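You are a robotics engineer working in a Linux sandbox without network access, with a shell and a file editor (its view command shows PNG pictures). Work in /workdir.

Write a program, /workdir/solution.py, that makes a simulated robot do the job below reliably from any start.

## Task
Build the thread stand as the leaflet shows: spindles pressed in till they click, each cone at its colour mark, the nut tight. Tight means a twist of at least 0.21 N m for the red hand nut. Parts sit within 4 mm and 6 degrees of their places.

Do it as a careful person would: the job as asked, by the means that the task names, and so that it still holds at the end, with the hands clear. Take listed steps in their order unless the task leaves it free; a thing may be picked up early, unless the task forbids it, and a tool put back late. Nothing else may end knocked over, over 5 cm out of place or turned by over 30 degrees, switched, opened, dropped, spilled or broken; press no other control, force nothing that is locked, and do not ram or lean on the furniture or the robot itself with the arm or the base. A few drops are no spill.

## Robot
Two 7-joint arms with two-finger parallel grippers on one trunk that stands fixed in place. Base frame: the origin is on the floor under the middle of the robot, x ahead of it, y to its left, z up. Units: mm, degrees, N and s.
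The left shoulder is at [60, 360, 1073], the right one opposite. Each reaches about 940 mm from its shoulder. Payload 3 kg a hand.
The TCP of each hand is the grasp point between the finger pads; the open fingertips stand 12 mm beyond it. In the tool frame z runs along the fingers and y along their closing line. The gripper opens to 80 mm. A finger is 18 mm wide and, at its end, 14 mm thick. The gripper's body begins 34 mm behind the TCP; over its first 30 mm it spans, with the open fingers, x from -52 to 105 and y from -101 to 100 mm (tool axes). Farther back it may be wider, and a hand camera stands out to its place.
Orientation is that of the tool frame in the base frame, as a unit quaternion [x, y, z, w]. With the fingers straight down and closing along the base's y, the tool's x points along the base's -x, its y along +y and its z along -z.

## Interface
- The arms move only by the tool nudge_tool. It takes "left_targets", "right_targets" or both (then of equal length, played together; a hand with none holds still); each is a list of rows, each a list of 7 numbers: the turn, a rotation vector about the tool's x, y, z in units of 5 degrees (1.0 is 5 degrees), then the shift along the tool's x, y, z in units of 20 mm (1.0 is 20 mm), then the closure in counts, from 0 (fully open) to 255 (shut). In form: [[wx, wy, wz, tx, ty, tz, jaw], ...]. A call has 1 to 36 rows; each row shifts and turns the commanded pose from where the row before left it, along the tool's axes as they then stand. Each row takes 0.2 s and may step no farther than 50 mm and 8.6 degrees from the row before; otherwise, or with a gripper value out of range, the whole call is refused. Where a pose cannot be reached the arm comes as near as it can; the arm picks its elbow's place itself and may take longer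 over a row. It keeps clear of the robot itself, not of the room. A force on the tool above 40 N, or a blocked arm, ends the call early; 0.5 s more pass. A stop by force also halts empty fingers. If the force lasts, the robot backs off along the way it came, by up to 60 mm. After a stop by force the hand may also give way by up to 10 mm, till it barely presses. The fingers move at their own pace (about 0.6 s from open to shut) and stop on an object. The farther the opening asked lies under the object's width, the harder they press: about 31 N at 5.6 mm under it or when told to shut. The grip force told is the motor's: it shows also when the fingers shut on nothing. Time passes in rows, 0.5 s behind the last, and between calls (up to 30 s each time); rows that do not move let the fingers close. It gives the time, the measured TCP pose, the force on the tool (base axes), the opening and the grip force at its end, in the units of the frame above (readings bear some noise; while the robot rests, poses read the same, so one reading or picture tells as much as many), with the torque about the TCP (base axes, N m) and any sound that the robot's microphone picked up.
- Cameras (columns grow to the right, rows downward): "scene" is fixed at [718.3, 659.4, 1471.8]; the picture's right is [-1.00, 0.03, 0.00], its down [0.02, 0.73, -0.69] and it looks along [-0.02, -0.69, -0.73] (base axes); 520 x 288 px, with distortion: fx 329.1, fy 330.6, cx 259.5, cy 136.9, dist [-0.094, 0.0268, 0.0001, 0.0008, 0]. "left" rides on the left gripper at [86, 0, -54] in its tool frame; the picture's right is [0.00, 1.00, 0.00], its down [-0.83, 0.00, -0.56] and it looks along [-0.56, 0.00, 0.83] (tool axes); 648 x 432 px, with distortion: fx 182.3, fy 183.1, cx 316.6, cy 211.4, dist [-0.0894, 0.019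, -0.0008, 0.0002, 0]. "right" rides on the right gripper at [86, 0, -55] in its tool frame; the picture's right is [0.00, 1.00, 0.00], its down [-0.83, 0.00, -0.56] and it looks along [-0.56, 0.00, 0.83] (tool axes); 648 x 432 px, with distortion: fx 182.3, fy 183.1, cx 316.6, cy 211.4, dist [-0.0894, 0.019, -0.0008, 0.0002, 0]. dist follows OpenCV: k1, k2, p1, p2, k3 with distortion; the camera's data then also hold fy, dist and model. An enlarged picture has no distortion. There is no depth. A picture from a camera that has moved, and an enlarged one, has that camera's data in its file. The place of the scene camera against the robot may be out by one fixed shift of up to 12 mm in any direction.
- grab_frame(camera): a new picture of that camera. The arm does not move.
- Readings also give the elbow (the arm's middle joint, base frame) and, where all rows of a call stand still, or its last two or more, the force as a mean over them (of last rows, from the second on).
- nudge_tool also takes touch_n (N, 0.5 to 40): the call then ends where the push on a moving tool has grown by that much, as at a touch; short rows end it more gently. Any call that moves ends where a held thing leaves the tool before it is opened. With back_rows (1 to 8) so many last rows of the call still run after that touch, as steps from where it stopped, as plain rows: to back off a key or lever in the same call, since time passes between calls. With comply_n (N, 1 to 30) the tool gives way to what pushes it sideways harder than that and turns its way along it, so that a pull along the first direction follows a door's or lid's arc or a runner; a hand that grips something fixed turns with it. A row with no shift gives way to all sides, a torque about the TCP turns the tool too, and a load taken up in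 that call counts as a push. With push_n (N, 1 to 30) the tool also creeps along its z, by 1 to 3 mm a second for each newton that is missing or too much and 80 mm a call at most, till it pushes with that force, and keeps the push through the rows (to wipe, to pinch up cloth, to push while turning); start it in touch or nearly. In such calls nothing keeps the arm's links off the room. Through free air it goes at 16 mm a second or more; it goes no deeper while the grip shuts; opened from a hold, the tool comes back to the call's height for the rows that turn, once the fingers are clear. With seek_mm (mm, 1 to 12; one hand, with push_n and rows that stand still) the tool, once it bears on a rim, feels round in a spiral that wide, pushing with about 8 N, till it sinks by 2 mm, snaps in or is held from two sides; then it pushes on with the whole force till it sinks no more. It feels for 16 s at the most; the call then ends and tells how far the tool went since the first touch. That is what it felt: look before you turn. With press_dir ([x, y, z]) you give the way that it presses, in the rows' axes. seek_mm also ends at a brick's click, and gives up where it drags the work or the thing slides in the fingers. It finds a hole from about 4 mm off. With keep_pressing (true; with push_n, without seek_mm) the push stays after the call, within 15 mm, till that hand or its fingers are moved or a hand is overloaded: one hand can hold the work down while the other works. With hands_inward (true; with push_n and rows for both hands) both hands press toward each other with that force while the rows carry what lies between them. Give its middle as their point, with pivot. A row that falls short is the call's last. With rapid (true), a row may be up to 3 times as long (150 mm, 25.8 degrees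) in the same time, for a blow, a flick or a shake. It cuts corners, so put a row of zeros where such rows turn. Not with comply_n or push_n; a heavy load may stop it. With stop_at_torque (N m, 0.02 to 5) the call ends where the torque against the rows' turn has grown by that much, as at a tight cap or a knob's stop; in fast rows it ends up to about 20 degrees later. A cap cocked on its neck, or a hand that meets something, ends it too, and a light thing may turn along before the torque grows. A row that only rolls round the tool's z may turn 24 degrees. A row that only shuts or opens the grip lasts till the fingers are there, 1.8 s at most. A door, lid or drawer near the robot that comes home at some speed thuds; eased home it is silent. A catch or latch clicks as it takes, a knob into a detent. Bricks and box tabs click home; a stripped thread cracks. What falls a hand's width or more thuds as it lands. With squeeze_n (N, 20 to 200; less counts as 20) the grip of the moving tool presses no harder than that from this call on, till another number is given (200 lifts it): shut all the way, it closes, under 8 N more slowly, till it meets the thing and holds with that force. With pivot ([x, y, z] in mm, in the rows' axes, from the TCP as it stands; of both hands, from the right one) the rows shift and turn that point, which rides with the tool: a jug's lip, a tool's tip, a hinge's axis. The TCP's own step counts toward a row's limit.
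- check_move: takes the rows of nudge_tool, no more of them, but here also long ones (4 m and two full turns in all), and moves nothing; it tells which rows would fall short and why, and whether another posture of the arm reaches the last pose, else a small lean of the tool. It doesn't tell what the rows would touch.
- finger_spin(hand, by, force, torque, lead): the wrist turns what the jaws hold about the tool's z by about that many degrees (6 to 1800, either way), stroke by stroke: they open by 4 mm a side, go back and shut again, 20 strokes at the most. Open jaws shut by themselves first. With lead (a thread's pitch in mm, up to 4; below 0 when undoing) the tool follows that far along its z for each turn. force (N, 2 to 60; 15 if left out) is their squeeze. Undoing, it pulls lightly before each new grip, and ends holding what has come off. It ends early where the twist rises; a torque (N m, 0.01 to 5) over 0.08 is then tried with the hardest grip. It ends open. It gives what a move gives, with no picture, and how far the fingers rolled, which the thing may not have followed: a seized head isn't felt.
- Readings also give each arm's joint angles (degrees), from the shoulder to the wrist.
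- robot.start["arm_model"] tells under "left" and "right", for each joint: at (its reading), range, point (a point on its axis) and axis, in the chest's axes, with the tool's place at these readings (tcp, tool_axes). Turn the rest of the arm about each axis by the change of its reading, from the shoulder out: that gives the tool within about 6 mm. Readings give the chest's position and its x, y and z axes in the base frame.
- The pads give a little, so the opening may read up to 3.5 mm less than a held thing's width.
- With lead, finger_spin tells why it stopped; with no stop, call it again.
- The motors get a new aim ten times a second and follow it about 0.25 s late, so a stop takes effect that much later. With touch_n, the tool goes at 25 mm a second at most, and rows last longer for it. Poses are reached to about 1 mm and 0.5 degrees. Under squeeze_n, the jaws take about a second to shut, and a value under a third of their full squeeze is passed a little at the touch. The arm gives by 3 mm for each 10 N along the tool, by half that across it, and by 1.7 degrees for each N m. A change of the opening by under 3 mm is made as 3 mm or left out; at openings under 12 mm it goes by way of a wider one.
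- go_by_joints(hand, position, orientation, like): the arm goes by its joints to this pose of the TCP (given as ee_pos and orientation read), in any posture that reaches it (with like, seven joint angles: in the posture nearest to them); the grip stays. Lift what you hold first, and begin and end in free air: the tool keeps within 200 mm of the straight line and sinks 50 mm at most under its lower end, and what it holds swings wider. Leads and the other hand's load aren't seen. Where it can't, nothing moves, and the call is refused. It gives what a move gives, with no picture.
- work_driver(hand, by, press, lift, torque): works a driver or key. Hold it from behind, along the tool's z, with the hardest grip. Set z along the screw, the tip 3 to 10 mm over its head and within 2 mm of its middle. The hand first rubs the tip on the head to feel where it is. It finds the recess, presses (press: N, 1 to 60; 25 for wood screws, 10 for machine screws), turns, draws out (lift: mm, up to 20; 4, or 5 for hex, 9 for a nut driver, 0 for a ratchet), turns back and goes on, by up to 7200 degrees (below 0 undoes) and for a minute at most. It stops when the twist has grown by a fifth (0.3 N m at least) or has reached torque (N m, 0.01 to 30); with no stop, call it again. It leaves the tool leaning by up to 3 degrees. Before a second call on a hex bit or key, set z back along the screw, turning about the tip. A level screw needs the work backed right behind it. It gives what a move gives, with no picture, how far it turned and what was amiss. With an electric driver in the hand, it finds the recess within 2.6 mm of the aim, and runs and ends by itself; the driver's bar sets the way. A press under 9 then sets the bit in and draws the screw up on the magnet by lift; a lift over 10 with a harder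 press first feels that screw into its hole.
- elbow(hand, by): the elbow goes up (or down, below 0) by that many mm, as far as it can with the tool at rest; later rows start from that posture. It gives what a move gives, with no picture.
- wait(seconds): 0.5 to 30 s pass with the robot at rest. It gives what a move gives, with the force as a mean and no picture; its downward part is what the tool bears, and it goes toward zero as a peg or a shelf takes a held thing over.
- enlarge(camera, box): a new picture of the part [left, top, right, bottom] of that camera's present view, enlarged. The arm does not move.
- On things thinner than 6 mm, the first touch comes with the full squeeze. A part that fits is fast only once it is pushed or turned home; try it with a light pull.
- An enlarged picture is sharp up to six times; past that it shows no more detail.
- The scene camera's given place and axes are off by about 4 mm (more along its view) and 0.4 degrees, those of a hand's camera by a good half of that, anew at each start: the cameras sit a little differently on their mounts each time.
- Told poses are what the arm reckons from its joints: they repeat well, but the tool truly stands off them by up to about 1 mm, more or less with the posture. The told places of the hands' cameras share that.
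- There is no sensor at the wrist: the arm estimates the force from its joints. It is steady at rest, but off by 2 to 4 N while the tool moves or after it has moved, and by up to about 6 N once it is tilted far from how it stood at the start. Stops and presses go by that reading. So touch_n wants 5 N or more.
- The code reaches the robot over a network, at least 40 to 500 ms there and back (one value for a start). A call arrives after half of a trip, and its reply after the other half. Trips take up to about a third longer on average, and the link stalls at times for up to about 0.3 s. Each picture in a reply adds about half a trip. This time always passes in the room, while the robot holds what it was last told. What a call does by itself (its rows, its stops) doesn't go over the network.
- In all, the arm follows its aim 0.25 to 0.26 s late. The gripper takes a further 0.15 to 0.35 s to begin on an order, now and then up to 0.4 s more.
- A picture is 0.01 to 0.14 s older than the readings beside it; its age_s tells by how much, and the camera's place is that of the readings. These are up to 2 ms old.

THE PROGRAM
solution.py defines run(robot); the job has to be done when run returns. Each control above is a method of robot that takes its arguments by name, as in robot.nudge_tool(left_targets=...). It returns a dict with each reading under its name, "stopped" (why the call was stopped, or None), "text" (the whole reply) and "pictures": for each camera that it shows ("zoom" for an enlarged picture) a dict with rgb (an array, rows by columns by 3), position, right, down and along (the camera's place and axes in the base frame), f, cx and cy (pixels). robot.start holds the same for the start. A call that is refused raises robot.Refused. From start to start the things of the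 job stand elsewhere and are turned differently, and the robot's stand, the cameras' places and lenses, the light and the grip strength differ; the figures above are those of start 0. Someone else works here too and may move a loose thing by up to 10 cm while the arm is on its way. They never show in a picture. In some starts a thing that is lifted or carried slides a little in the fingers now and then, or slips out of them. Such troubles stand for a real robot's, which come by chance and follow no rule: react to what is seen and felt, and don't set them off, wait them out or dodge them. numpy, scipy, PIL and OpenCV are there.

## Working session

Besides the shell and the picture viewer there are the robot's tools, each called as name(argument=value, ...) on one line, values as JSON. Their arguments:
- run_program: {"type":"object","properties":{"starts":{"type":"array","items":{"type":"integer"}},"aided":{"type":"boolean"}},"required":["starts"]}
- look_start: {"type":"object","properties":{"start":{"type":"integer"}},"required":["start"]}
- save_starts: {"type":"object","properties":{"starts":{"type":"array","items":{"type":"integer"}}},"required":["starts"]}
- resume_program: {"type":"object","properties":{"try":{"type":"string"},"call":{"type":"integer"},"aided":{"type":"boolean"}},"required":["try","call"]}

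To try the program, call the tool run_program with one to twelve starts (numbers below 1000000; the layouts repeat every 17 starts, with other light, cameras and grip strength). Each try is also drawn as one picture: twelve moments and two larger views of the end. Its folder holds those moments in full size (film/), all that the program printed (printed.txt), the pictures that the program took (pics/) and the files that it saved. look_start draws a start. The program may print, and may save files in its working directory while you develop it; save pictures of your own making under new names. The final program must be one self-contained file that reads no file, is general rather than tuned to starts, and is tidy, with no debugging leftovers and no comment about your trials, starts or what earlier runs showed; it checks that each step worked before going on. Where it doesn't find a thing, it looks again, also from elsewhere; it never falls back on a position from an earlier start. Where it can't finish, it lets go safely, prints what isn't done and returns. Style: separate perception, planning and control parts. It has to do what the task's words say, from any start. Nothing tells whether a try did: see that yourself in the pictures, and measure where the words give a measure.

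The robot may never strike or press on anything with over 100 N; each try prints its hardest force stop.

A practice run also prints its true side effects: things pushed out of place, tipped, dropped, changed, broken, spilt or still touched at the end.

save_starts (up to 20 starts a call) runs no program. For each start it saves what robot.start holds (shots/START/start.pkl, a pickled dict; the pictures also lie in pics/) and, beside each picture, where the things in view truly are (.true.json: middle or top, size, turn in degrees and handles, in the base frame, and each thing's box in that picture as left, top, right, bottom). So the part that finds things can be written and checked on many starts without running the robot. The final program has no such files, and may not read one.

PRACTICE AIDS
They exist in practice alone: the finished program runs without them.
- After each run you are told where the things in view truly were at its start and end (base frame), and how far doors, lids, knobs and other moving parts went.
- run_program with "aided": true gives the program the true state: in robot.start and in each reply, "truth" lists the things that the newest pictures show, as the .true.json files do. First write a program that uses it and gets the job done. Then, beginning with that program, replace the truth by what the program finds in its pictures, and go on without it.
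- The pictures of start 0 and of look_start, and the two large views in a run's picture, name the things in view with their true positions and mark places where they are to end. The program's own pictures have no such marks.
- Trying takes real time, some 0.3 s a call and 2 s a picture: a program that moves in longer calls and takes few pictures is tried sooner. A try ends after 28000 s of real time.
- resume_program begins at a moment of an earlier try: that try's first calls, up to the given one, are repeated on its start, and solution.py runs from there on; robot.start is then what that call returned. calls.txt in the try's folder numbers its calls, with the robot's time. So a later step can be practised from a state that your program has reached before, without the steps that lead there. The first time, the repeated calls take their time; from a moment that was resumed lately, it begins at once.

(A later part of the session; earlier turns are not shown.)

```bash
cd /workdir && cat src/b_see.py
```

```text
# ================================================================== perception
def step_up(value, width=0.05):
    return 0.5 + 0.5 * np.tanh(value / (2 * width))


def near_hue(tones, a, b, spread_a, spread_b):
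    return np.exp(-((tones[..., 1] - a) / spread_a) ** 2 - ((tones[..., 2] - b) / spread_b) ** 2)


# Tones are log brightness, log red/green and log green/blue, each less that of the table top.
SHADES = {
    "wood": lambda t: near_hue(t, 0.01, 0.02, 0.09, 0.16),
    "grey": lambda t: near_hue(t, -0.21, -0.34, 0.11, 0.14),
    "green": lambda t: near_hue(t, -0.41, -0.24, 0.11, 0.14),
    "red": lambda t: step_up(t[..., 1] - 0.28),
    "blue": lambda t: step_up(-0.62 - t[..., 2]),
    "yellow": lambda t: step_up(t[..., 2] - 0.28) * step_up(0.25 - t[..., 1]),
    "white": lambda t: near_hue(t, -0.19, -0.28, 0.12, 0.16) * step_up(t[..., 0] - 0.05),
    "black": lambda t: SHADES["grey"](t) * step_up(-0.05 - t[..., 0]),
    "light": lambda t: near_hue(t, -0.19, -0.31, 0.12, 0.16) * step_up(t[..., 0] + 0.2),
    "bright": lambda t: np.clip(t[..., 0], -1.0, 0.6),
}


class View:
    """One picture, with the means to look up points of the room in it."""

    def __init__(self, picture, origin, axes, wood=0.0):
        self.origin, self.axes = np.asarray(origin, float), axes
        self.focal = np.array([picture["f"], picture.get("fy", picture["f"])])
        self.middle = np.array([picture["cx"], picture["cy"]])
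        self.dist = picture.get("dist")
        logs = np.log(cv2.GaussianBlur(picture["rgb"].astype(np.float32), (0, 0), 0.6) + 4)
        tones = np.dstack([logs.mean(2), logs[..., 0] - logs[..., 1], logs[..., 1] - logs[..., 2]])
        self.tones = (tones - wood).astype(np.float32)

    def project(self, points):
        local = (np.asarray(points, float) - self.origin) @ self.axes.T
        x, y = (local[..., i] / np.maximum(local[..., 2], 1.0) for i in (0, 1))
        if self.dist is not None:
            k1, k2, p1, p2 = self.dist[:4]
            r2 = x * x + y * y
            k = 1 + k1 * r2 + k2 * r2 * r2
            x, y = (x * k + 2 * p1 * x * y + p2 * (r2 + 2 * x * x),
                    y * k + 2 * p2 * x * y + p1 * (r2 + 2 * y * y))
        return np.stack([x, y], -1) * self.focal + self.middle

    def sample(self, points):
        pixels = np.clip(self.project(points), -9999, 9999).astype(np.float32)
        tones = cv2.remap(self.tones, pixels.reshape(-1, pixels.shape[-2], 2), None,
                          cv2.INTER_LINEAR, borderMode=cv2.BORDER_REPLICATE)
        return tones.reshape(*pixels.shape[:-1], 3)

    def shows(self, points, slope=1.25):
        """Whether the points are in the picture, above the hand's body and not too far aside."""
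        local = (np.asarray(points, float) - self.origin) @ self.axes.T
        pixels, size = self.project(points), np.array(self.tones.shape[1::-1])
        inside = ((pixels > 2) & (pixels < size - 3)).all(-1)
        return inside & (local[..., 1] < 0.72 * local[..., 2]) & (
            np.hypot(local[..., 0], local[..., 1]) < slope * local[..., 2])

    def pixel_size(self, point):
        return float((point - self.origin) @ self.axes[2] / self.focal[0])


def level_grid(area, height, pitch):
    xs, ys = np.arange(area[0], area[1], pitch), np.arange(area[2], area[3], pitch)
    return np.stack(np.meshgrid(xs, ys, [height], indexing="ij"), -1)[:, :, 0]


def table_tone(view):
    points = level_grid((540, 900, view.origin[1] - 250, view.origin[1] + 250), TABLE, 5.0)
    return np.median(view.sample(points)[view.shows(points)], axis=0)


def find_mount(picture, opening):
    """The camera's true place and axes in the tool frame, from the seams of the finger pads."""
    t, points, normals = np.linspace(-5.5, 5.5, 12), [], []
    for side in (1, -1):
        points += [(8.35, side * (opening / 2 + 9.9), s + 2.5) for s in t]
        points += [(s, side * (opening / 2 + 8.42), -5.7) for s in t]
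        normals += [(0, side, 0)] * 2 * len(t)
    points, normals = np.array(points), np.array(normals)
    view, best = View(picture, np.zeros(3), CAMERA_AXES), np.zeros(4)
    for span, count, gap in ((9.0, 19, 1.0), (1.2, 7, 0.5), (0.4, 5, 0.3), (0.15, 5, 0.25)):
        shifts = np.linspace(-span, span, count)
        rolls = np.linspace(-span, span, 5) * 0.6 if span < 2 else [0.0]
        grid = best + np.array(list(itertools.product(shifts, shifts, shifts, rolls)))
        unroll = Rotation.from_rotvec(-np.radians(grid[:, 3:]) * CAMERA_AXES[2]).as_matrix()
        seen = np.einsum("gij,gnj->gni", unroll,
                         points - CAMERA_PLACE - (grid[:, :3] @ CAMERA_AXES)[:, None])
        rise = (view.sample(seen + gap * normals) - view.sample(seen - gap * normals))[..., 0]
        scores = (np.minimum(rise, 0.8) if gap > 0.4 else rise).mean(1)
        best = grid[scores.argmax()]
    if scores.max() < 0.4:
        return None
    roll = Rotation.from_rotvec(np.radians(best[3]) * CAMERA_AXES[2])
    return CAMERA_PLACE + best[:3] @ CAMERA_AXES, roll.apply(CAMERA_AXES)


# An outline is an array of rows: point, normal, and the sign of the step in brightness
# along the normal (0 where any change of tone will do).
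def circle(radius, z, sign=0, x=0.0, y=0.0, count=40):
    normals = heading_fan(count)
    return np.c_[normals * radius + (x, y, z), normals, np.full(count, sign)]


def heading_fan(count):
    angles = np.arange(count) * 2 * np.pi / count
    return np.c_[np.cos(angles), np.sin(angles), np.zeros(count)]


def rectangle(half_x, half_y, z, sign=0, x=0.0, y=0.0, count=8):
    rows = []
    for side, t in itertools.product((1, -1), np.linspace(-0.8, 0.8, count)):
        rows.append((x + side * half_x, y + t * half_y, z, side, 0, 0, sign))
        rows.append((x + t * half_x, y + side * half_y, z, 0, side, 0, sign))
    return np.array(rows)


def flanks(kind, start, end, count, radius=None):
    """Both sides of a fallen part, between two distances from its foot."""
    return np.array([(s - HEIGHT[kind] / 2, side * (radius or radius_at(kind, s)), radius_at(kind, s),
                      0, side, 0, 0) for s in np.linspace(start, end, count) for side in (1, -1)])


def rim(kind, s, start, end, count):
    """A line across a fallen part at a distance s from its foot, on both sides of its axis."""
    return np.array([(s - HEIGHT[kind] / 2, side * y, radius_at(kind, s), 1, 0, 0, 0)
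                     for y in np.linspace(start, end, count) for side in (1, -1)])


def hidden(points, origin, solids):
    """Which points have one of the prisms between them and the camera."""
    blocked, sight = np.zeros(len(points), bool), origin - points
    for prism, part in itertools.product(solids, (0.3, 0.65, 1.0)):
        climb = np.clip(part * (prism[6] - points[:, 2]) / sight[:, 2], 0, 1)
        blocked |= (climb > 0.004) & (side_distance(points + climb[:, None] * sight, prism) < 1e-9)
    return blocked


MAST_OUTLINE = np.vstack([rectangle(8.0, 8.0, MAST_SHOULDER), rectangle(5.5, 5.5, MAST_TENON),
                          circle(2.6, 213.0, count=24)])
EYELETS = np.vstack([circle(7.0, 12.0, -1, 0.0, y, 16) for y in STATIONS])
OUTLINES = {
    "plate": circle(27.7, 10.0, count=60),
    "holder": np.vstack([circle(13.4, 34.0), circle(5.6, 34.0, 1)]),
    "cone": np.vstack([circle(10.15, 108.0), circle(8.2, 108.0, 1)]),
    "nut": np.vstack([circle(14.8, 16.0), circle(7.5, 16.0), circle(4.5, 16.0, 1)]),
    "seated holder": circle(16.5, 0.0),
    "spindle": np.vstack([circle(5.0, 99.1), circle(4.02, 100.0)]),
    "spindle foot": circle(5.0, 1.0)[np.r_[-9:10]],
    "mast": MAST_OUTLINE,
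    "mast foot": np.array([*((8, y, 0, 1, 0, 0, 0) for y in np.linspace(-6, 6, 12)),
                           *((8, 8 * side, z, 0, side, 0, 0) for side in (1, -1)
                             for z in range(3, 40, 6))]),
    "bar": np.vstack([rectangle(11.0, 140.0, 12.0, count=16), rectangle(5.9, 5.9, 12.0, count=4),
                      EYELETS]),
    "base": np.vstack([rectangle(55.0, 160.0, BASE_TOP, count=20),
                       *(rectangle(6.5, 16.0, BASE_TOP, 0, MARK_X, y, 4) for y in STATIONS)]),
    "boss": np.vstack([circle(11.55, BOSS_TOP), circle(6.45, BOSS_TOP), circle(5.1, BOSS_TOP - 1.3, 1)]),
    "socket": np.vstack([rectangle(14.0, 14.0, SOCKET_TOP), rectangle(8.5, 8.5, SOCKET_TOP - 2, 1)]),
    "fallen spindle": np.vstack([flanks("spindle", 3, 97, 20), rim("spindle", 0, 0.4, 3.2, 5),
                                 rim("spindle", 100, 0.4, 3.2, 5)]),
    "fallen holder": np.vstack([flanks("holder", 3, 31, 14), rim("holder", 0, 1, 14, 7),
                                rim("holder", 34, 1, 11, 7)]),
    "fallen cone": np.vstack([flanks("cone", 6, 92, 20), flanks("cone", 100, 106, 4, 10.0),
                              rim("cone", 0, 2, 23, 6), rim("cone", 108, 1, 8, 4)]),
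    "fallen mast": np.vstack([flanks("mast", 4, 185, 20), flanks("mast", 191, 198, 4, 5.5),
                              flanks("mast", 202, 211, 4, 4.0), rim("mast", 0, 0.5, 6.5, 5)]),
}


def edge_strength(view, points, normals, signs, gap):
    change = view.sample(points + gap * normals) - view.sample(points - gap * normals)
    any_change = np.sqrt(change[..., 0] ** 2 + 4 * (change[..., 1:] ** 2).sum(-1))
    strength = np.where(signs == 0, any_change, signs * change[..., 0])
    return strength / (np.abs(strength) + 0.15)


def fit_outline(view, outline, place, yaw=0.0, reach=4.0, turn=0.0, rise=0.0):
    """Slides an outline over a view: within reach sideways, turn in yaw and rise in height.

    Returns the place, the yaw and how well edges of the picture bear the outline out (0 to 1).
    """
    outline = outline[view.shows(turned(outline[:, :3], yaw) + place, 2.0)]
    if len(outline) < 12:
        return np.array(place, float), yaw, 0.0
    centre = turned(outline[:, :3].mean(0), yaw) + place
    pixel, sight = view.pixel_size(centre), centre - view.origin
    moves = np.array([[1, 0, 0], [0, 1, 0], sight / sight[2]])
    spans, offset = np.array([reach, reach, rise, turn], float), np.zeros(4)
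    count = int(np.clip(reach / max(0.7, pixel), 3, 12))
    counts = np.array([count, count, 3, 3])
    while True:
        step = spans / counts
        grid = offset + np.array(list(itertools.product(
            *(np.linspace(-s, s, 2 * n + 1) if s else [0.0] for s, n in zip(spans, counts)))))
        spin = Rotation.from_euler("z", yaw + grid[:, 3:], degrees=True).as_matrix()
        points = outline[:, :3] @ spin.swapaxes(1, 2) + (place + grid[:, :3] @ moves)[:, None]
        scores = edge_strength(view, points, outline[:, 3:6] @ spin.swapaxes(1, 2), outline[:, 6],
                               max(0.8 * step[0], 1.3 * pixel)).mean(1)
        offset = grid[scores.argmax()]
        if step[0] < 0.25 * pixel:
            return place + offset[:3] @ moves, yaw + offset[3], float(scores.max())
        spans, counts = step * (1.2, 1.2, 1.5, 1.5), np.array([3, 3, 3, 3])


# A pattern is a list of rings: height, inner radius, outer radius, shade, weight.
def cone_pattern(colour):
    return [(8, 20, 24, colour, 0.25), (40, 17, 20, colour, 0.25), (70, 15, 17, colour, 0.2),
            (98, 12, 15, colour, 0.3), (108, 0, 6, colour, -0.3), (2, 31, 35, colour, -0.2),
            (98, 21, 25, colour, -0.2)]


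PATTERNS = {
    "plate": [(10, 9, 25, "black", 1.0), (10, 32, 37, "grey", -0.7), (10, 32, 37, "wood", 0.2)],
    "holder": [(34, 7.5, 11.5, "light", 0.6), (34, 7.5, 11.5, "bright", 0.35),
               (34, 0, 3.5, "bright", -0.35), (34, 16, 20, "light", -0.4),
               (34, 16, 20, "black", -0.1), (0, 0, 12, "wood", -0.4), (0, 22, 30, "green", -0.5)],
    "nut": [(16, 9, 13, "red", 1.0), (16, 0, 5, "red", -0.3), (8, 21, 27, "red", -1.5),
            (8, 21, 27, "grey", -0.5), (8, 21, 27, "green", -1.0)],
    "spindle": [(100, 0, 3.2, "light", 1.1), (100, 8, 12, "grey", -1.5),
                (100, 8, 12, "green", -1.0)],
    "mast": [(MAST_SHOULDER, 5, 7.5, "light", 0.5), (213, 0, 3, "grey", 0.3),
             (MAST_TENON, 0, 5, "light", 0.4), (MAST_SHOULDER, 15, 19, "grey", -1.0)],
    **{colour: cone_pattern(colour) for colour in COLOURS},
}


def spot(view, pattern, foot, area, pitch=1.5, least=0.4, spacing=20.0):
    """Places in an area where a round thing standing at height foot fits the picture, best first."""
    margin = pitch * np.ceil(40 / pitch)
    area = np.array(area) + (-margin, margin, -margin, margin)
    total, planes = 0.0, {}
    for z, inner, outer, shade, weight in pattern:
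        if z not in planes:
            planes[z] = view.sample(level_grid(area, foot + z, pitch))
        steps = np.arange(-int(outer / pitch), int(outer / pitch) + 1) * pitch
        radius = np.hypot(*np.meshgrid(steps, steps))
        ring = ((radius >= inner) & (radius <= outer)).astype(np.float32)
        total = total + weight * cv2.filter2D(SHADES[shade](planes[z]), -1, ring / ring.sum())
    grid = level_grid(area, foot, pitch)
    total[~(view.shows(grid) & view.shows(grid + max(planes) * UP))] = -1
    edge = int(margin / pitch)
    total, grid = total[edge:-edge, edge:-edge], grid[edge:-edge, edge:-edge]
    found = []
    while total.max() > least and len(found) < 12:
        index = np.unravel_index(total.argmax(), total.shape)
        found.append((grid[index], float(total[index])))
        total[np.hypot(*(grid[..., i] - grid[index][i] for i in (0, 1))) < spacing] = -1
    return found


def spot_oblong(view, shade, half_x, half_y, z, area, pitch=3.0, known=()):
    """The place, yaw and score of the oblong of a shade that fits best, the known things apart."""
    grid = level_grid(area, TABLE + z, pitch)
    cover = (SHADES[shade](view.sample(grid)) * view.shows(grid, 1.8)).astype(np.float32)
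    marked = cover > 0.05
    cover[marked] *= ~hidden(grid[marked], view.origin, prisms(known, swell=4.0))
    steps = np.arange(-int((half_y + 30) / pitch), int((half_y + 30) / pitch) + 1) * pitch
    cells = np.stack(np.meshgrid(steps, steps, indexing="ij"), -1)
    best = (None, 0.0, -1.0)
    for yaw in range(-90, 90, 3):
        outside = np.maximum(np.abs(cells @ heading(yaw)[:2]) - half_x,
                             np.abs(cells @ heading(yaw + 90)[:2]) - half_y)
        body, edge = outside < -1, (outside > 4) & (outside < 14)
        kernel = (body / body.sum() - edge / edge.sum()).astype(np.float32)
        scores = cv2.filter2D(cover, -1, kernel, borderType=cv2.BORDER_CONSTANT)
        if scores.max() > best[2]:
            index = np.unravel_index(scores.argmax(), scores.shape)
            best = (grid[index] - z * UP, float(yaw), float(scores.max()))
    return best


LEAST_SCORE = {"plate": 0.9, "holder": 0.62, "nut": 0.42, "spindle": 0.8, "mast": 0.6,
               **dict.fromkeys(COLOURS, 0.58)}
LEAST_QUALITY = {"plate": 0.5, "holder": 0.5, "nut": 0.6, "spindle": 0.5, "mast": 0.5,
                 "cone": 0.64, "base": 0.6}


def extent(thing, sinks):
    """The points that a view must take in for recognising a thing."""
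    points = turned(OUTLINES[thing.kind][:, :3], thing.yaw) + thing.place
    return np.vstack([points - sink * UP for sink in (0, *sinks)])


def recognise(view, thing, reach, sinks=(), behind=(), turn=3.0):
    """The thing as the view shows it within reach of its place, or None.

    It may also stand lower by about one of the sinks, if that fits clearly better.
    Edges that lie behind the given things are left out.
    """
    outline, turn = OUTLINES[thing.kind], turn * (thing.kind in ("bar", "mast"))
    solids = np.vstack([prisms(behind, swell=2.5), prisms([thing] * (thing.kind == "mast"))])
    outline = outline[~hidden(thing.place + turned(outline[:, :3], thing.yaw), view.origin, solids)]
    level = fit_outline(view, outline, thing.place, thing.yaw, reach, turn)
    fits = [fit_outline(view, outline, thing.place - sink * UP, thing.yaw, reach, turn, 7.0)
            for sink in sinks]
    fits = [fit for fit in fits if abs(fit[0][2] - thing.place[2]) > 2 and fit[2] > level[2] + 0.04]
    place, yaw, quality = max([level, *fits], key=lambda fit: fit[2])
    if thing.colour:
        thread = view.sample(circle(14.0, 98.0)[:, :3] + place)
        quality *= SHADES[thing.colour.replace("white", "light")](thread).mean() > 0.25
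    return Thing(thing.kind, place, yaw, thing.colour) if quality >= 0.45 else None


def spot_fallen(view, kind, colour, area, known):
    """The likeliest place in an area for a part that lies on its side, or None."""
    radius = radius_at(kind, HEIGHT[kind] / 2)
    place, yaw, score = spot_oblong(view, colour or ("grey" if kind == "holder" else "light"), radius,
                                    0.47 * HEIGHT[kind], radius, area, 2.0, known)
    return Thing(f"fallen {kind}", place, yaw + 90, colour) if score > 0.25 else None


def recognise_fallen(view, guess):
    """A fallen part from straight above: which way it points, and how high it lies."""
    outline = OUTLINES[guess.kind]
    step = 15 if guess.part == "holder" else 180
    fits = [fit_outline(view, outline, guess.place + rise * UP, guess.yaw + turn, 9.0, min(step / 2, 5.0))
            for turn in range(0, 360, step) for rise in (0.0, BASE_TOP, HEIGHT["rack"])]
    place, yaw, quality = max(fits, key=lambda fit: fit[2] - 0.04 * (fit[0][2] > TABLE))
    return Thing(guess.kind, place, wrap(yaw), guess.colour) if quality >= 0.5 else None


def find_round(view, kind, area, foot):
    """The upright parts of a kind in an area, each with a score."""
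    found = []
    for colour in COLOURS if kind == "cone" else ("",):
        name = colour or kind
        for place, score in spot(view, PATTERNS[name], foot, area, least=LEAST_SCORE[name]):
            place, _, quality = fit_outline(view, OUTLINES[kind], place)
            if quality >= LEAST_QUALITY[kind]:
                found.append((Thing(kind, place, 0.0, colour), score + quality))
    return found


def find_bar(view):
    """The bar, as a dark strip that shows at least three of its eyelets."""
    place, yaw, _ = spot_oblong(view, "black", 11.0, 140.0, HEIGHT["bar"], WORK_AREA)
    sides = OUTLINES["bar"][np.abs(OUTLINES["bar"][:, 0]) == 11]
    place, yaw, _ = fit_outline(view, sides, place, yaw, 5.0, 3.0)
    places = place + np.outer(np.arange(-150, 151, 1.5), heading(yaw + 90))
    rims = turned(EYELETS[:, :3], yaw) + places[:, None]
    strength = edge_strength(view, rims, turned(EYELETS[:, 3:6], yaw), EYELETS[:, 6], 2.0)
    support = np.sort((strength * view.shows(rims, 1.8)).reshape(len(places), 4, -1).mean(2))[:, 1]
    if support.max() < 0.55:
        return []
    place, yaw, quality = fit_outline(view, OUTLINES["bar"], places[support.argmax()], yaw, 3.0, 2.0)
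    return [(Thing("bar", place, yaw), quality)]


def find_base(view):
    """The base, turned so that its marks lie at MARK_X, and the station of each colour."""
    place, yaw, _ = spot_oblong(view, "green", 55.0, 160.0, BASE_TOP, WORK_AREA)
    place, yaw, quality = max((fit_outline(view, OUTLINES["base"], place, yaw + turn, 5.0, 3.0)
                               for turn in (0, 180)), key=lambda fit: fit[2])
    base = Thing("base", place, wrap(yaw))
    tones = view.sample([[base.point(MARK_X, station + y, BASE_TOP) for y in (-8, 0, 8)]
                         for station in STATIONS])
    match = {colour: SHADES[colour](tones).mean(1) for colour in COLOURS}
    order = max(itertools.permutations(COLOURS),
                key=lambda order: sum(match[colour][i] for i, colour in enumerate(order)))
    if quality < LEAST_QUALITY["base"] or sum(match[c][i] for i, c in enumerate(order)) < 2.4:
        return None
    return base, dict(zip(order, STATIONS))


def find_rack(view, spindles):
    """The rack and the parts in it, from a full row of spindles."""
    for first, last in itertools.combinations(spindles, 2):
        pitch = (last.place - first.place) / 3
        row = [[other for other in spindles if apart(other.place, first.place + i * pitch) < 5]
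               for i in range(4)]
        if all(row) and abs(np.linalg.norm(pitch) - RACK_PITCH) < 3:
            yaw = wrap(bearing(pitch) + 90, 180)
            ends = (first.place - pitch, last.place + pitch)
            end = max(ends, key=lambda end: fit_outline(view, MAST_OUTLINE, end, yaw)[2])
            middle = min(row[1][0].place, row[2][0].place, key=lambda place: apart(place, end))
            return (Thing("rack", middle - RACK_FLOOR * UP, yaw),
                    [Thing("mast", end, yaw), *(near[0] for near in row)])
    return None


def find_parts(view, area, fitted):
    """The loose parts in an area, surest first, less those that are only fitted ones seen askew."""
    def top(thing):
        return view.project(thing.point(z=HEIGHT[thing.kind]))

    kinds = [kind for kind in COUNT if sum(thing.kind == kind for thing in fitted) < COUNT[kind]]
    found = find_bar(view) if "bar" in kinds else []
    for kind in ("spindle", "plate", "holder", "cone", "nut"):
        if kind in kinds:
            found += find_round(view, kind, area, TABLE + RACK_FLOOR * (kind == "spindle"))
    return [thing for thing, _ in sorted(found, key=lambda pair: -pair[1])
            if not any(other.kind == thing.kind and np.linalg.norm(top(other) - top(thing))
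                       * view.pixel_size(other.place) < 20 for other in fitted)]


class Camera:
    """A hand's camera. Its pose on the hand is calibrated from the fingers and from parallax."""

    def __init__(self, robot, side):
        self.robot, self.side, self.wood = robot, side, 0.0
        self.place, self.axes = CAMERA_PLACE, CAMERA_AXES
        self.frame = View(robot.start["pictures"][side], CAMERA_PLACE, CAMERA_AXES)

    def view(self, picture, tcp, tool=None):
        if tool is None:
            tool = np.array([picture[axis] for axis in ("right", "down", "along")]).T @ CAMERA_AXES
        return View(picture, tcp + tool @ self.place, self.axes @ tool.T, self.wood)

    def wide(self, tcp):
        return self.view(self.robot.grab_frame(camera=self.side)["pictures"][self.side], tcp)

    def enlarged(self, box):
        box = [float(edge) for edge in box]
        return self.robot.enlarge(camera=self.side, box=box)["pictures"]["zoom"]

    def close_up(self, points, tcp, tool=None):
        """An enlarged view that takes in these points of the tool frame."""
        pixels, size = self.frame.project(points), np.array(self.frame.tones.shape[1::-1])
        half = np.clip(((np.ptp(pixels, axis=0) / 2 + 16) / (3, 2)).max(), 18, 108) * np.array([3, 2])
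        middle = np.clip((pixels.min(0) + pixels.max(0)) / 2, half, size - half)
        return self.view(self.enlarged([*(middle - half), *(middle + half)]), tcp, tool)

    def calibrate_on_fingers(self, opening):
        mount = find_mount(self.enlarged([205, 215, 429, 364]), opening)
        if mount:
            self.place, self.axes = mount
        return bool(mount)

    def calibrate_on_parallax(self, tool, climb, drift):
        """Corrects the tilt, given how far a fixed thing seemed to drift as the hand climbed."""
        turn = Rotation.from_rotvec(tool.inv().apply(np.cross(UP, drift) / climb))
        self.place, self.axes = turn.apply(self.place), turn.apply(self.axes)
```

```bash
cd /workdir && cat src/c_plan.py
```

```text
# ================================================================== planning
@dataclass(frozen=True)
class Handling:
    """How a kind of part is taken. A hold is the TCP's distance behind its axis and above its foot."""
    width: float
    opening: float
    holds: tuple
    leans: tuple = (20, 25, 30, 35, 40)
    faces: tuple = ()


HANDLING = {
    "spindle": Handling(10, 24, ((0, 76), (0, 88)), (25, 30, 35, 40, 50)),
    "plate": Handling(56, 69, ((1, 16.5), (4, 16.5))),
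    "holder": Handling(29.5, 44, ((0, 26), (4, 26))),
    "cone": Handling(40, 56, ((0, 88), (0, 98))),
    "mast": Handling(16, 32, ((0, 180),), (30, 35, 40), (0, 90, 180, 270)),
    "bar": Handling(22, 38, ((0, 17), (20, 17), (40, 17)), (20, 30, 35, 40), (90, 270)),
    "nut": Handling(30, 44, ((1, 17),), (30, 35, 40)),
}

# A fallen part is taken this far from its foot, by a hand that leans back and then tips it up.
RIGHTING_HOLDS = {"spindle": 72.0, "holder": 20.0, "cone": 80.0, "mast": 135.0}
RIGHTING_LEAN = -24.0

# Prisms to keep out of near a fallen part: the table, and the slope behind the work area.
SURROUNDINGS = np.array([(700, 0, 0, 900, 900, 0, TABLE - 3),
                         *((1040 + rise / 2, 0, 0, 100, 300, 0, TABLE + rise + 30)
                           for rise in range(0, 270, 30))])


def headroom(balls, obstacles, margins):
    """How far each set of balls (x, y, z, radius) must rise to clear the obstacles by each margin."""
    need, lowest = np.zeros((len(margins), len(balls))), balls[..., 2] - balls[..., 3]
    rows, columns = np.nonzero(lowest < obstacles[:, 6].max() + max(margins))
    balls, lowest = balls[rows, columns], lowest[rows, columns]
    for prism in obstacles:
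        low = np.flatnonzero(lowest < prism[6] + max(margins))
        distance = np.maximum(side_distance(balls[low], prism), 0)
        for lifts, margin in zip(need, margins):
            slack = (balls[low, 3] + margin) ** 2 - distance ** 2
            over = low[slack > 0]
            np.maximum.at(lifts, rows[over], prism[6] + np.sqrt(slack[slack > 0]) - balls[over, 2])
    return need


def hand_balls(opening):
    """The hand as points and balls (x, y, z, radius) in the tool frame."""
    balls = [(90, 0, -66, 20), (66, 0, -75, 8), (54, 0, -80, 8), (42, 0, -85, 8),
             (0, 0, -135, 46), (0, 0, -170, 50), (0, 0, -207, 55)]
    for z, x, part, side in itertools.product(range(12, -31, -7), (-9, 0, 9), (0, 0.5, 1), (1, -1)):
        balls.append((x, side * (opening / 2 + part * np.interp(z, (-23, -6), (26, 14.5))), z, 0))
    for z, y in itertools.product((-36, -46, -58, -72, -88, -106), np.linspace(-101, 101, 31)):
        half = np.interp(z, (-106, -36), (31, 18.5))
        balls += [(x, y, z, 0) for x in np.linspace(-half, half, 6 if z == -36 else 2)]
    balls += [(*corner, 0) for corner in itertools.product(
        (-28, -40, -52), (-16, -8, 0, 8, 16), (-46, -58, -70, -82))]
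    return np.array(balls, float)


class Linkage:
    """The kinematics of one arm, for telling beforehand what it can reach."""

    def __init__(self, start, side, pose):
        model, chest = start["arm_model"][side], np.array(start["chest axes"], float)
        self.joints = np.array(model["point"]) @ chest + start["chest position"]
        self.axes = np.array(model["axis"]) @ chest
        self.rest, self.rest_pose = np.array(model["at"], float), pose
        self.low, self.high = np.array(model["range"], float).T

    def azimuth(self, poses):
        return bearing(poses[..., :3] - self.joints[0])

    def forward(self, angles):
        """Joint places, joint axes, TCP and tool axes for rows of joint angles."""
        turn, shift = np.tile(np.eye(3), (len(angles), 1, 1)), np.zeros((len(angles), 3))
        joints, axes = [], []
        for joint, axis, change in zip(self.joints, self.axes, np.radians(angles - self.rest).T):
            joints.append(turn @ joint + shift)
            axes.append(turn @ axis)
            turn = turn @ Rotation.from_rotvec(np.outer(change, axis)).as_matrix()
            shift = joints[-1] - turn @ joint
        return (np.stack(joints, 1), np.stack(axes, 1), turn @ self.rest_pose[:3] + shift,
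                turn @ attitude(self.rest_pose).as_matrix())

    def solve(self, poses):
        """For each pose, with the elbow up: the strain of the posture (inf out of reach), its angles."""
        swing = self.azimuth(poses) - self.azimuth(self.rest_pose)
        angles = np.tile([0.0, 35.0, 0.0, 85.0, 0.0, 35.0, 0.0], (len(poses), 1))
        angles[:, 0] = self.rest[0] + self.axes[0, 2] * swing
        angles[:, 6] = self.rest[6] + self.axes[6, 2] * (poses[:, 3] - self.rest_pose[3] - swing)
        wanted, elbow_up = attitude(poses).as_matrix(), 0.02 * np.eye(7)[[2] * len(poses), None]
        low, high = self.low + (5, 5, 5, 32, 5, 5, 5), self.high - 5
        for _ in range(30):
            stiffness = np.where((angles < low) | (angles > high), 0.3, 1e-3)
            angles = np.clip(angles, low, high)
            joints, axes, tcp, tool = self.forward(angles)
            twist = Rotation.from_matrix(wanted @ tool.swapaxes(1, 2)).as_rotvec()
            miss = np.c_[(poses[:, :3] - tcp) / 300, twist, -0.02 * np.radians(angles[:, 2])]
            slopes = np.concatenate([np.cross(axes, tcp[:, None] - joints) / 300, axes], 2)
            slopes = np.concatenate([slopes, elbow_up.swapaxes(1, 2)], 2)
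            step = np.linalg.solve(slopes @ slopes.swapaxes(1, 2) + stiffness[:, None] * np.eye(7),
                                   slopes @ miss[..., None])[..., 0]
            angles = angles + np.clip(np.degrees(step), -20, 20)
        room = np.minimum(angles - low, high - angles)
        strain = 0.3 * np.maximum((12, 12, 12, 22, 12, 12, 12) - room, 0).sum(1)
        strain += 0.05 * np.abs(angles[:, 2]) + 0.15 * np.maximum(5 - angles[:, 1], 0)
        return np.where(np.abs(miss[:, :6]).max(1) < 0.004, strain, np.inf), angles

    def body(self, poses, angles, opening):
        """The hand, wrist and forearm at each pose, as balls in the base frame."""
        hand, joints = hand_balls(opening), self.forward(angles)[0]
        places = hand[:, :3] @ attitude(poses).as_matrix().swapaxes(1, 2) + poses[:, None, :3]
        forearm = np.stack([joints[:, 5] + t * (joints[:, 3] - joints[:, 5])
                            for t in (0, 0.25, 0.5)], 1)
        radii = np.tile(np.r_[hand[:, 3], 70, 70, 60], (len(poses), 1))
        return np.dstack([np.concatenate([places, forearm], 1), radii])


@dataclass(frozen=True)
class Grip:
    side: str
    lean: float
    behind: float
    above: float

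    def pose(self, place, yaw):
        return np.r_[place + self.above * UP - self.behind * heading(yaw), yaw, self.lean]


def hand_yaws(linkage, thing, faces):
    """The yaws at which a hand may hold a thing by these faces, or by any side if it has none."""
    if faces:
        return [thing.yaw + face + turn for face in faces
                for turn in (-720, -360, 0, 360) if abs(thing.yaw + face + turn) < 330]
    azimuth = linkage.azimuth(thing.place)
    return [thing.yaw + 5.0 * (round((azimuth - thing.yaw) / 5) + step) for step in range(-16, 17)]


def rate_poses(linkage, poses, opening, obstacles, rise):
    """The cost of being at each pose and rising from there, and how much higher the hand has room."""
    cost, angles = linkage.solve(poses)
    usable, lift = np.isfinite(cost), np.full(len(poses), np.inf)
    if usable.any():
        poses = poses[usable]
        tight, roomy, wide = headroom(linkage.body(poses, angles[usable], opening), obstacles, (3.5, 7, 14))
        cost[usable] = (np.maximum(cost[usable], linkage.solve(shifted(poses, rise * UP))[0])
                        + 0.12 * tight + 2.0 * (roomy > tight + 4) + 1.0 * (wide > tight + 11)
                        + 0.015 * np.abs(poses[:, 3] - linkage.azimuth(poses)))
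        lift[usable] = tight
    return cost, lift


def rate_grips(linkage, side, thing, obstacles, rise, drop=0.0, handling=None):
    """The best way for each grip to be at a thing and rise from there: grip -> (cost, pose).

    Where the hand finds no room, it may stay up to drop mm higher.
    """
    handling, best = handling or HANDLING[thing.kind], {}
    options = [(Grip(side, lean, *hold), yaw) for lean in handling.leans
               for hold in handling.holds for yaw in hand_yaws(linkage, thing, handling.faces)]
    poses = np.array([grip.pose(thing.place, yaw) for grip, yaw in options])
    costs, lifts = rate_poses(linkage, poses, handling.opening, obstacles, rise)
    for (grip, _), pose, cost, lift in zip(options, poses, costs, lifts):
        cost += 0.1 * abs(grip.behind) + 0.5 * handling.holds.index((grip.behind, grip.above))
        if lift <= drop and cost < best.get(grip, (np.inf,))[0]:
            best[grip] = (cost, shifted(pose, lift * UP))
    return best


@dataclass
class Goal:
    """Where a part is to stand, and how it gets there.

    Its foot meets the stand at the height mouth, the guide is what to sight before that,
    and the part may be let go up to drop mm above its seat.
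    """
    thing: Thing
    mouth: float
    guide: Thing = None
    drop: float = 0.0


@dataclass
class Transfer:
    thing: Thing
    goal: Goal
    grip: Grip
    pick: np.ndarray
    release: np.ndarray
    opening: float = 0.0


class Scene:
    """What is known to lie about, and what has been fitted to the base."""

    def __init__(self):
        self.base, self.rack, self.marks = None, None, {}
        self.loose, self.fallen, self.fitted = [], [], []

    def parts(self, kind, colour=""):
        return [thing for thing in self.loose + self.fallen if (thing.kind, thing.colour) == (kind, colour)]

    def lacks(self, kind, colour):
        known = sum((thing.part, thing.colour) == (kind, colour) for thing in self.things())
        return known < (1 if colour else COUNT[kind])

    def things(self):
        return [*filter(None, (self.base, self.rack)), *self.fitted, *self.loose, *self.fallen]

    def obstacles(self, without=None):
        return prisms([thing for thing in self.things() if thing is not without])

    def notice(self, found, view, area):
        """Takes in what a view shows. A part found in a new place replaces one that it misses."""
        confirmed = []
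        for thing in found:
            if thing.kind == "spindle" and self.rack and side_distance(thing.place, prisms([self.rack])[0]) > 0:
                continue
            known = [other for other in self.parts(thing.kind, thing.colour)
                     if apart(other.place, thing.place) < 10]
            if known:
                known[0].place = thing.place
                known[0].yaw = thing.yaw if thing.kind == "bar" else known[0].yaw
            else:
                self.loose.append(thing)
            confirmed += known or [thing]
        for thing in confirmed:
            kin = [other for other in self.loose + self.fitted if other.name == thing.name]
            missed = [other for other in self.parts(thing.kind, thing.colour)
                      if other not in confirmed and within(other.place, area)
                      and view.shows(other.point(z=HEIGHT[other.kind]))]
            if missed and len(kin) > (1 if thing.colour else COUNT[thing.kind]):
                self.loose.remove(missed[0])

    def set_rack(self, rack, parts):
        self.rack = rack
        self.loose = [thing for thing in self.loose if thing.kind != "spindle"] + parts

    def move_base(self, base, marks):
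        if self.base and apart(base.place, self.base.place) < 3 and abs(base.yaw - self.base.yaw) < 1:
            return
        for thing in self.fitted:
            thing.place = base.point(*turned(thing.place - self.base.place, -self.base.yaw))
            thing.yaw += base.yaw - self.base.yaw
        self.base, self.marks = base, self.marks or marks

    def goal(self, kind, station, colour=""):
        def on_base(kind, z, colour=""):
            return Thing(kind, self.base.point(ROW_X, station, z), self.base.yaw, colour)

        if kind == "spindle":
            return Goal(on_base(kind, SPINDLE_LOOSE), TABLE + BOSS_TOP, on_base("boss", 0))
        if kind == "mast":
            return Goal(on_base(kind, MAST_HOME), TABLE + SOCKET_TOP, on_base("socket", 0))
        if kind in ("bar", "nut"):
            seat = MAST_HOME + BAR_SEAT + (HEIGHT["bar"] if kind == "nut" else 0)
            return Goal(on_base(kind, seat), TABLE + MAST_HOME + HEIGHT["mast"],
                        on_base("mast", MAST_HOME), 8.0 if kind == "nut" else 0.0)
        seat = BOSS_TOP + (0 if kind == "plate" else HEIGHT["plate"])
        return Goal(on_base(kind, seat, colour), TABLE + SPINDLE_HOME + HEIGHT["spindle"],
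                    on_base("spindle", SPINDLE_HOME), 20.0 if kind == "cone" else 55.0)

    def resting_places(self, kind, area=(570, 750, -200, 201)):
        """Goals where a part can be left for a new grip, roomiest first."""
        if kind == "spindle":
            goals = [self.goal(kind, station) for station in sorted(STATIONS, key=abs)]
            return [goal for goal in goals if all(apart(goal.thing.place, thing.place) > 10
                                                  for thing in self.fitted + self.loose)]
        return [Goal(Thing(kind, spot), TABLE) for spot in self.free_spots(area, HANDLING[kind].width / 2 + 6)]

    def free_spots(self, area, least_room):
        spots = level_grid(area, TABLE, 10.0).reshape(-1, 3)
        room = np.min([side_distance(spots, prism) for prism in self.obstacles()], 0)
        merit, found = np.minimum(room, 65 + least_room) - 0.04 * np.abs(spots[:, 1]), []
        merit[room < least_room] = -np.inf
        while len(found) < 12 and np.isfinite(merit.max()):
            found.append(spots[merit.argmax()])
            merit[np.linalg.norm(spots - found[-1], axis=1) < 40] = -np.inf
        return found


def plan_transfer(scene, linkages, things, goal):
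    """The easiest way to take one of the things to the goal with one hand, or None."""
    best, least = None, np.inf
    for side, linkage in linkages.items():
        releases = rate_grips(linkage, side, goal.thing, scene.obstacles(),
                              goal.mouth - goal.thing.place[2] + 20, goal.drop)
        for thing in things if releases else ():
            picks = rate_grips(linkage, side, thing, scene.obstacles(thing), 70)
            for grip in [grip for grip in picks if grip in releases]:
                if picks[grip][0] + releases[grip][0] < least:
                    least = picks[grip][0] + releases[grip][0]
                    best = Transfer(thing, goal, grip, picks[grip][1], releases[grip][1])
    return best


def plan_next(scene, linkages, things, goal):
    """A transfer to the goal, or else to a place from which a second one gets there."""
    transfer = things and plan_transfer(scene, linkages, things, goal)
    for rest in () if transfer or not things else scene.resting_places(goal.thing.kind):
        if plan_transfer(scene, linkages, [rest.thing], goal):
            transfer = plan_transfer(scene, linkages, things, rest)
            if transfer:
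                break
    return transfer


def righting_pick(scene, linkage, thing):
    """The cost and pose for taking a fallen part so that the hand can tip it upright."""
    s = RIGHTING_HOLDS[thing.part]
    place = thing.point(s - HEIGHT[thing.part] / 2, 0.0, max(radius_at(thing.part, s), LOWEST_TCP))
    poses = np.array([(*place, yaw, RIGHTING_LEAN) for yaw in hand_yaws(linkage, thing, (0,))])
    obstacles = np.vstack([scene.obstacles(thing), SURROUNDINGS])
    costs, lifts = rate_poses(linkage, poses, HANDLING[thing.part].opening, obstacles, 100)
    costs[lifts > 2] = np.inf
    return costs.min(), poses[costs.argmin()]


def plan_righting(scene, linkages, thing):
    """A transfer that stands a fallen part up at a resting place, or None."""
    kind, best, least = thing.part, None, 14.0
    usual, obstacles = HANDLING[kind], np.vstack([scene.obstacles(thing), SURROUNDINGS])
    steep = Handling(usual.width, usual.opening, ((0, RIGHTING_HOLDS[kind]),),
                     (RIGHTING_LEAN + 90 + TAPERS[kind][1],), usual.faces)
    goals = scene.resting_places(kind, (570, 880, -400, 401))
    for side, linkage in linkages.items():
        pick_cost, pick = righting_pick(scene, linkage, thing)
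        for goal in goals if pick_cost < least else ():
            releases = rate_grips(linkage, side, goal.thing, obstacles, 60, 22 * (kind == "holder"), steep)
            for grip, (cost, release) in releases.items():
                cost += pick_cost + 0.01 * abs(release[3] - pick[3])
                if cost < least:
                    best, least = Transfer(thing, goal, grip, pick, release, usual.opening), cost
    return best


def fetching_picks(scene, linkage, side, thing):
    """Ways to take a fallen part as it lies, easiest first: (cost, grip, pose, opening, face).

    The hand may stand askew, as the part turns into line when the fingers close.
    """
    kind, found = thing.part, []
    obstacles = np.vstack([scene.obstacles(), SURROUNDINGS])
    for skew, along in itertools.product((0, 20, -20, 38, -38, 52, -52), (0.0, 0.25, -0.25)):
        s = HEIGHT[kind] * (0.5 + along)
        slant, radius = np.radians(abs(skew)), radius_at(kind, s)
        opening = 2 * radius / np.cos(slant) + 18 * np.tan(slant) + 18
        if opening > 80 or (along and kind == "holder"):
            continue
        height = max(radius + 5, LOWEST_TCP)
        place = thing.point(along * HEIGHT[kind], 0.0, height)
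        poses = np.array([(*place, yaw, lean) for lean in (0, 15, 30, 45)
                          for yaw in hand_yaws(linkage, thing, (skew, 180 + skew))])
        for pose, cost, lift in zip(poses, *rate_poses(linkage, poses, opening, obstacles, 100)):
            face = 180 * (abs(wrap(pose[3] - thing.yaw)) > 90)
            grip = Grip(side, pose[4], along * HEIGHT[kind] * (1 if face else -1), height)
            if lift <= 2 and cost < 14:
                found.append((cost + 0.05 * abs(skew) + 4 * abs(along), grip, pose, opening, face))
    return sorted(found, key=lambda way: way[0])


def plan_fetch(scene, linkages, thing):
    """A transfer that lays a fallen part down where it can be stood up, or None."""
    ways = sorted((way for side, linkage in linkages.items()
                   for way in fetching_picks(scene, linkage, side, thing)[:6]), key=lambda way: way[0])
    others = copy.copy(scene)
    others.fallen = [other for other in scene.fallen if other is not thing]
    spots = others.free_spots((560, 760, -400, 401), TAPERS[thing.part][0] + 12) if ways else ()
    for spot, yaw in itertools.product(spots, (45, -45, 0, 90, -90, 135, -135, 180)):
        laid = Thing(thing.kind, spot, yaw, thing.colour)
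        outline = spot + turned(underside(thing.kind), yaw)
        if (min(side_distance(outline, prism).min() for prism in others.obstacles()) < 12
                or outline[:, 0].min() < WORK_AREA[0] + 15
                or min(righting_pick(others, linkage, laid)[0] for linkage in linkages.values()) > 6
                or not plan_righting(others, linkages, laid)):
            continue
        for _, grip, pick, opening, face in ways:
            same = Handling(0, HANDLING[thing.part].opening + 10, ((grip.behind, grip.above),), (grip.lean,), (face,))
            release = rate_grips(linkages[grip.side], grip.side, laid, others.obstacles(), 100, 0, same).get(grip)
            if release and release[0] < 8:
                return Transfer(thing, Goal(laid, TABLE), grip, pick, release[1], opening)
    return None


def has_room(scene, linkage, pose, thing):
    """Whether the open hand at a pose is clear of all but the thing that it is to take."""
    body = linkage.body(pose[None], linkage.solve(pose[None])[1], HANDLING[thing.kind].opening)
    return not headroom(body, scene.obstacles(thing), (0.5,)).any()


def overhead(place, height, yaw, lean):
    """The pose with the TCP at a height and the camera straight over a place."""
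    pose = np.r_[place[:2], height, yaw, lean]
    return shifted(pose, -attitude(pose).apply(CAMERA_PLACE) * (1, 1, 0))


def plan_look(linkage, place, height):
    """The easiest pose with the camera straight over a place."""
    azimuth = linkage.azimuth(place)
    poses = np.array([overhead(place, height, azimuth + turn, lean)
                      for lean in (35, 25, 45, 15, 5) for turn in (0, 25, -25)])
    return poses[np.argmin(linkage.solve(poses)[0] + 0.1 * np.arange(len(poses)))]


def waypoints(start, stops, pace, turn_pace):
    """Poses along straight lines through the stops, with a pause before each line."""
    path = []
    for a, b in zip([start, *stops], stops):
        count = int(max(np.linalg.norm(b[:3] - a[:3]) / pace, np.hypot(*(b - a)[3:]) / turn_pace)) + 1
        path += [a] + [a + (b - a) * (step + 1) / count for step in range(count)]


def nearest(path, pose):
    """The pose on a path that is nearest to the given one."""
    steps = np.diff(path, axis=0)
    parts = np.clip(((pose - path[:-1]) * steps).sum(1) / ((steps ** 2).sum(1) + 1e-9), 0, 1)
    feet = path[:-1] + parts[:, None] * steps
    return feet[np.linalg.norm(feet - pose, axis=1).argmin()]


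def stroke_range(linkage, poses):
    """The first and last index of the longest run of poses that the arm reaches with ease."""
    easy = np.r_[False, linkage.solve(poses)[0] < 6, False]
    starts, ends = np.flatnonzero(np.diff(easy)).reshape(-1, 2).T
    return max(zip(starts, ends - 1), key=lambda run: run[1] - run[0], default=(0, 0))


def safe_height(scene, linkage, poses, opening, cargo=None, doubt=100.0, without=None, extra=()):
    """How high the TCP must be for the hand and its cargo to be clear at all these poses.

    Things on the table count wider by the doubt, as they may have been moved since they were seen.
    """
    body = linkage.body(poses, linkage.solve(poses)[1], opening)
    if cargo is not None:
        places = cargo @ attitude(poses).as_matrix().swapaxes(1, 2) + poses[:, None, :3]
        body = np.concatenate([body, np.dstack([places, np.zeros(places.shape[:2])])], 1)
    movable = [thing for thing in scene.loose + scene.fallen
               if thing.place[2] < TABLE + 1 and thing is not without]
    obstacles = np.vstack([scene.obstacles(), prisms(extra), prisms(movable, swell=doubt)])
    return float((poses[:, 2] + headroom(body, obstacles, (12.0,))[0]).max())


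def plan_route(scene, linkage, start, end, opening, cargo, extra):
    """Stops on a way up, across and down. A wide turn is made about a wrist that has room for it."""
    stops = np.array([start, end])
    if abs(end[3] - start[3]) > 100:
        wrist = np.array([630.0, 0.55 * linkage.joints[0, 1], 0.0])
        turns = np.linspace(start, end, int(abs(end[3] - start[3]) / 45) + 2)[:, 3:]
        stops = np.array([start, *((*(wrist + WRIST_TO_TCP * np.sin(np.radians(lean)) * heading(yaw)),
                                    yaw, lean) for yaw, lean in turns), end])
    stops[:, 2] = max(start[2], end[2])
    poses = waypoints(stops[0], stops, 12.0, 5.0)
    stops[:, 2] = safe_height(scene, linkage, poses, opening, cargo, extra=extra)
    return [*stops, end]
```

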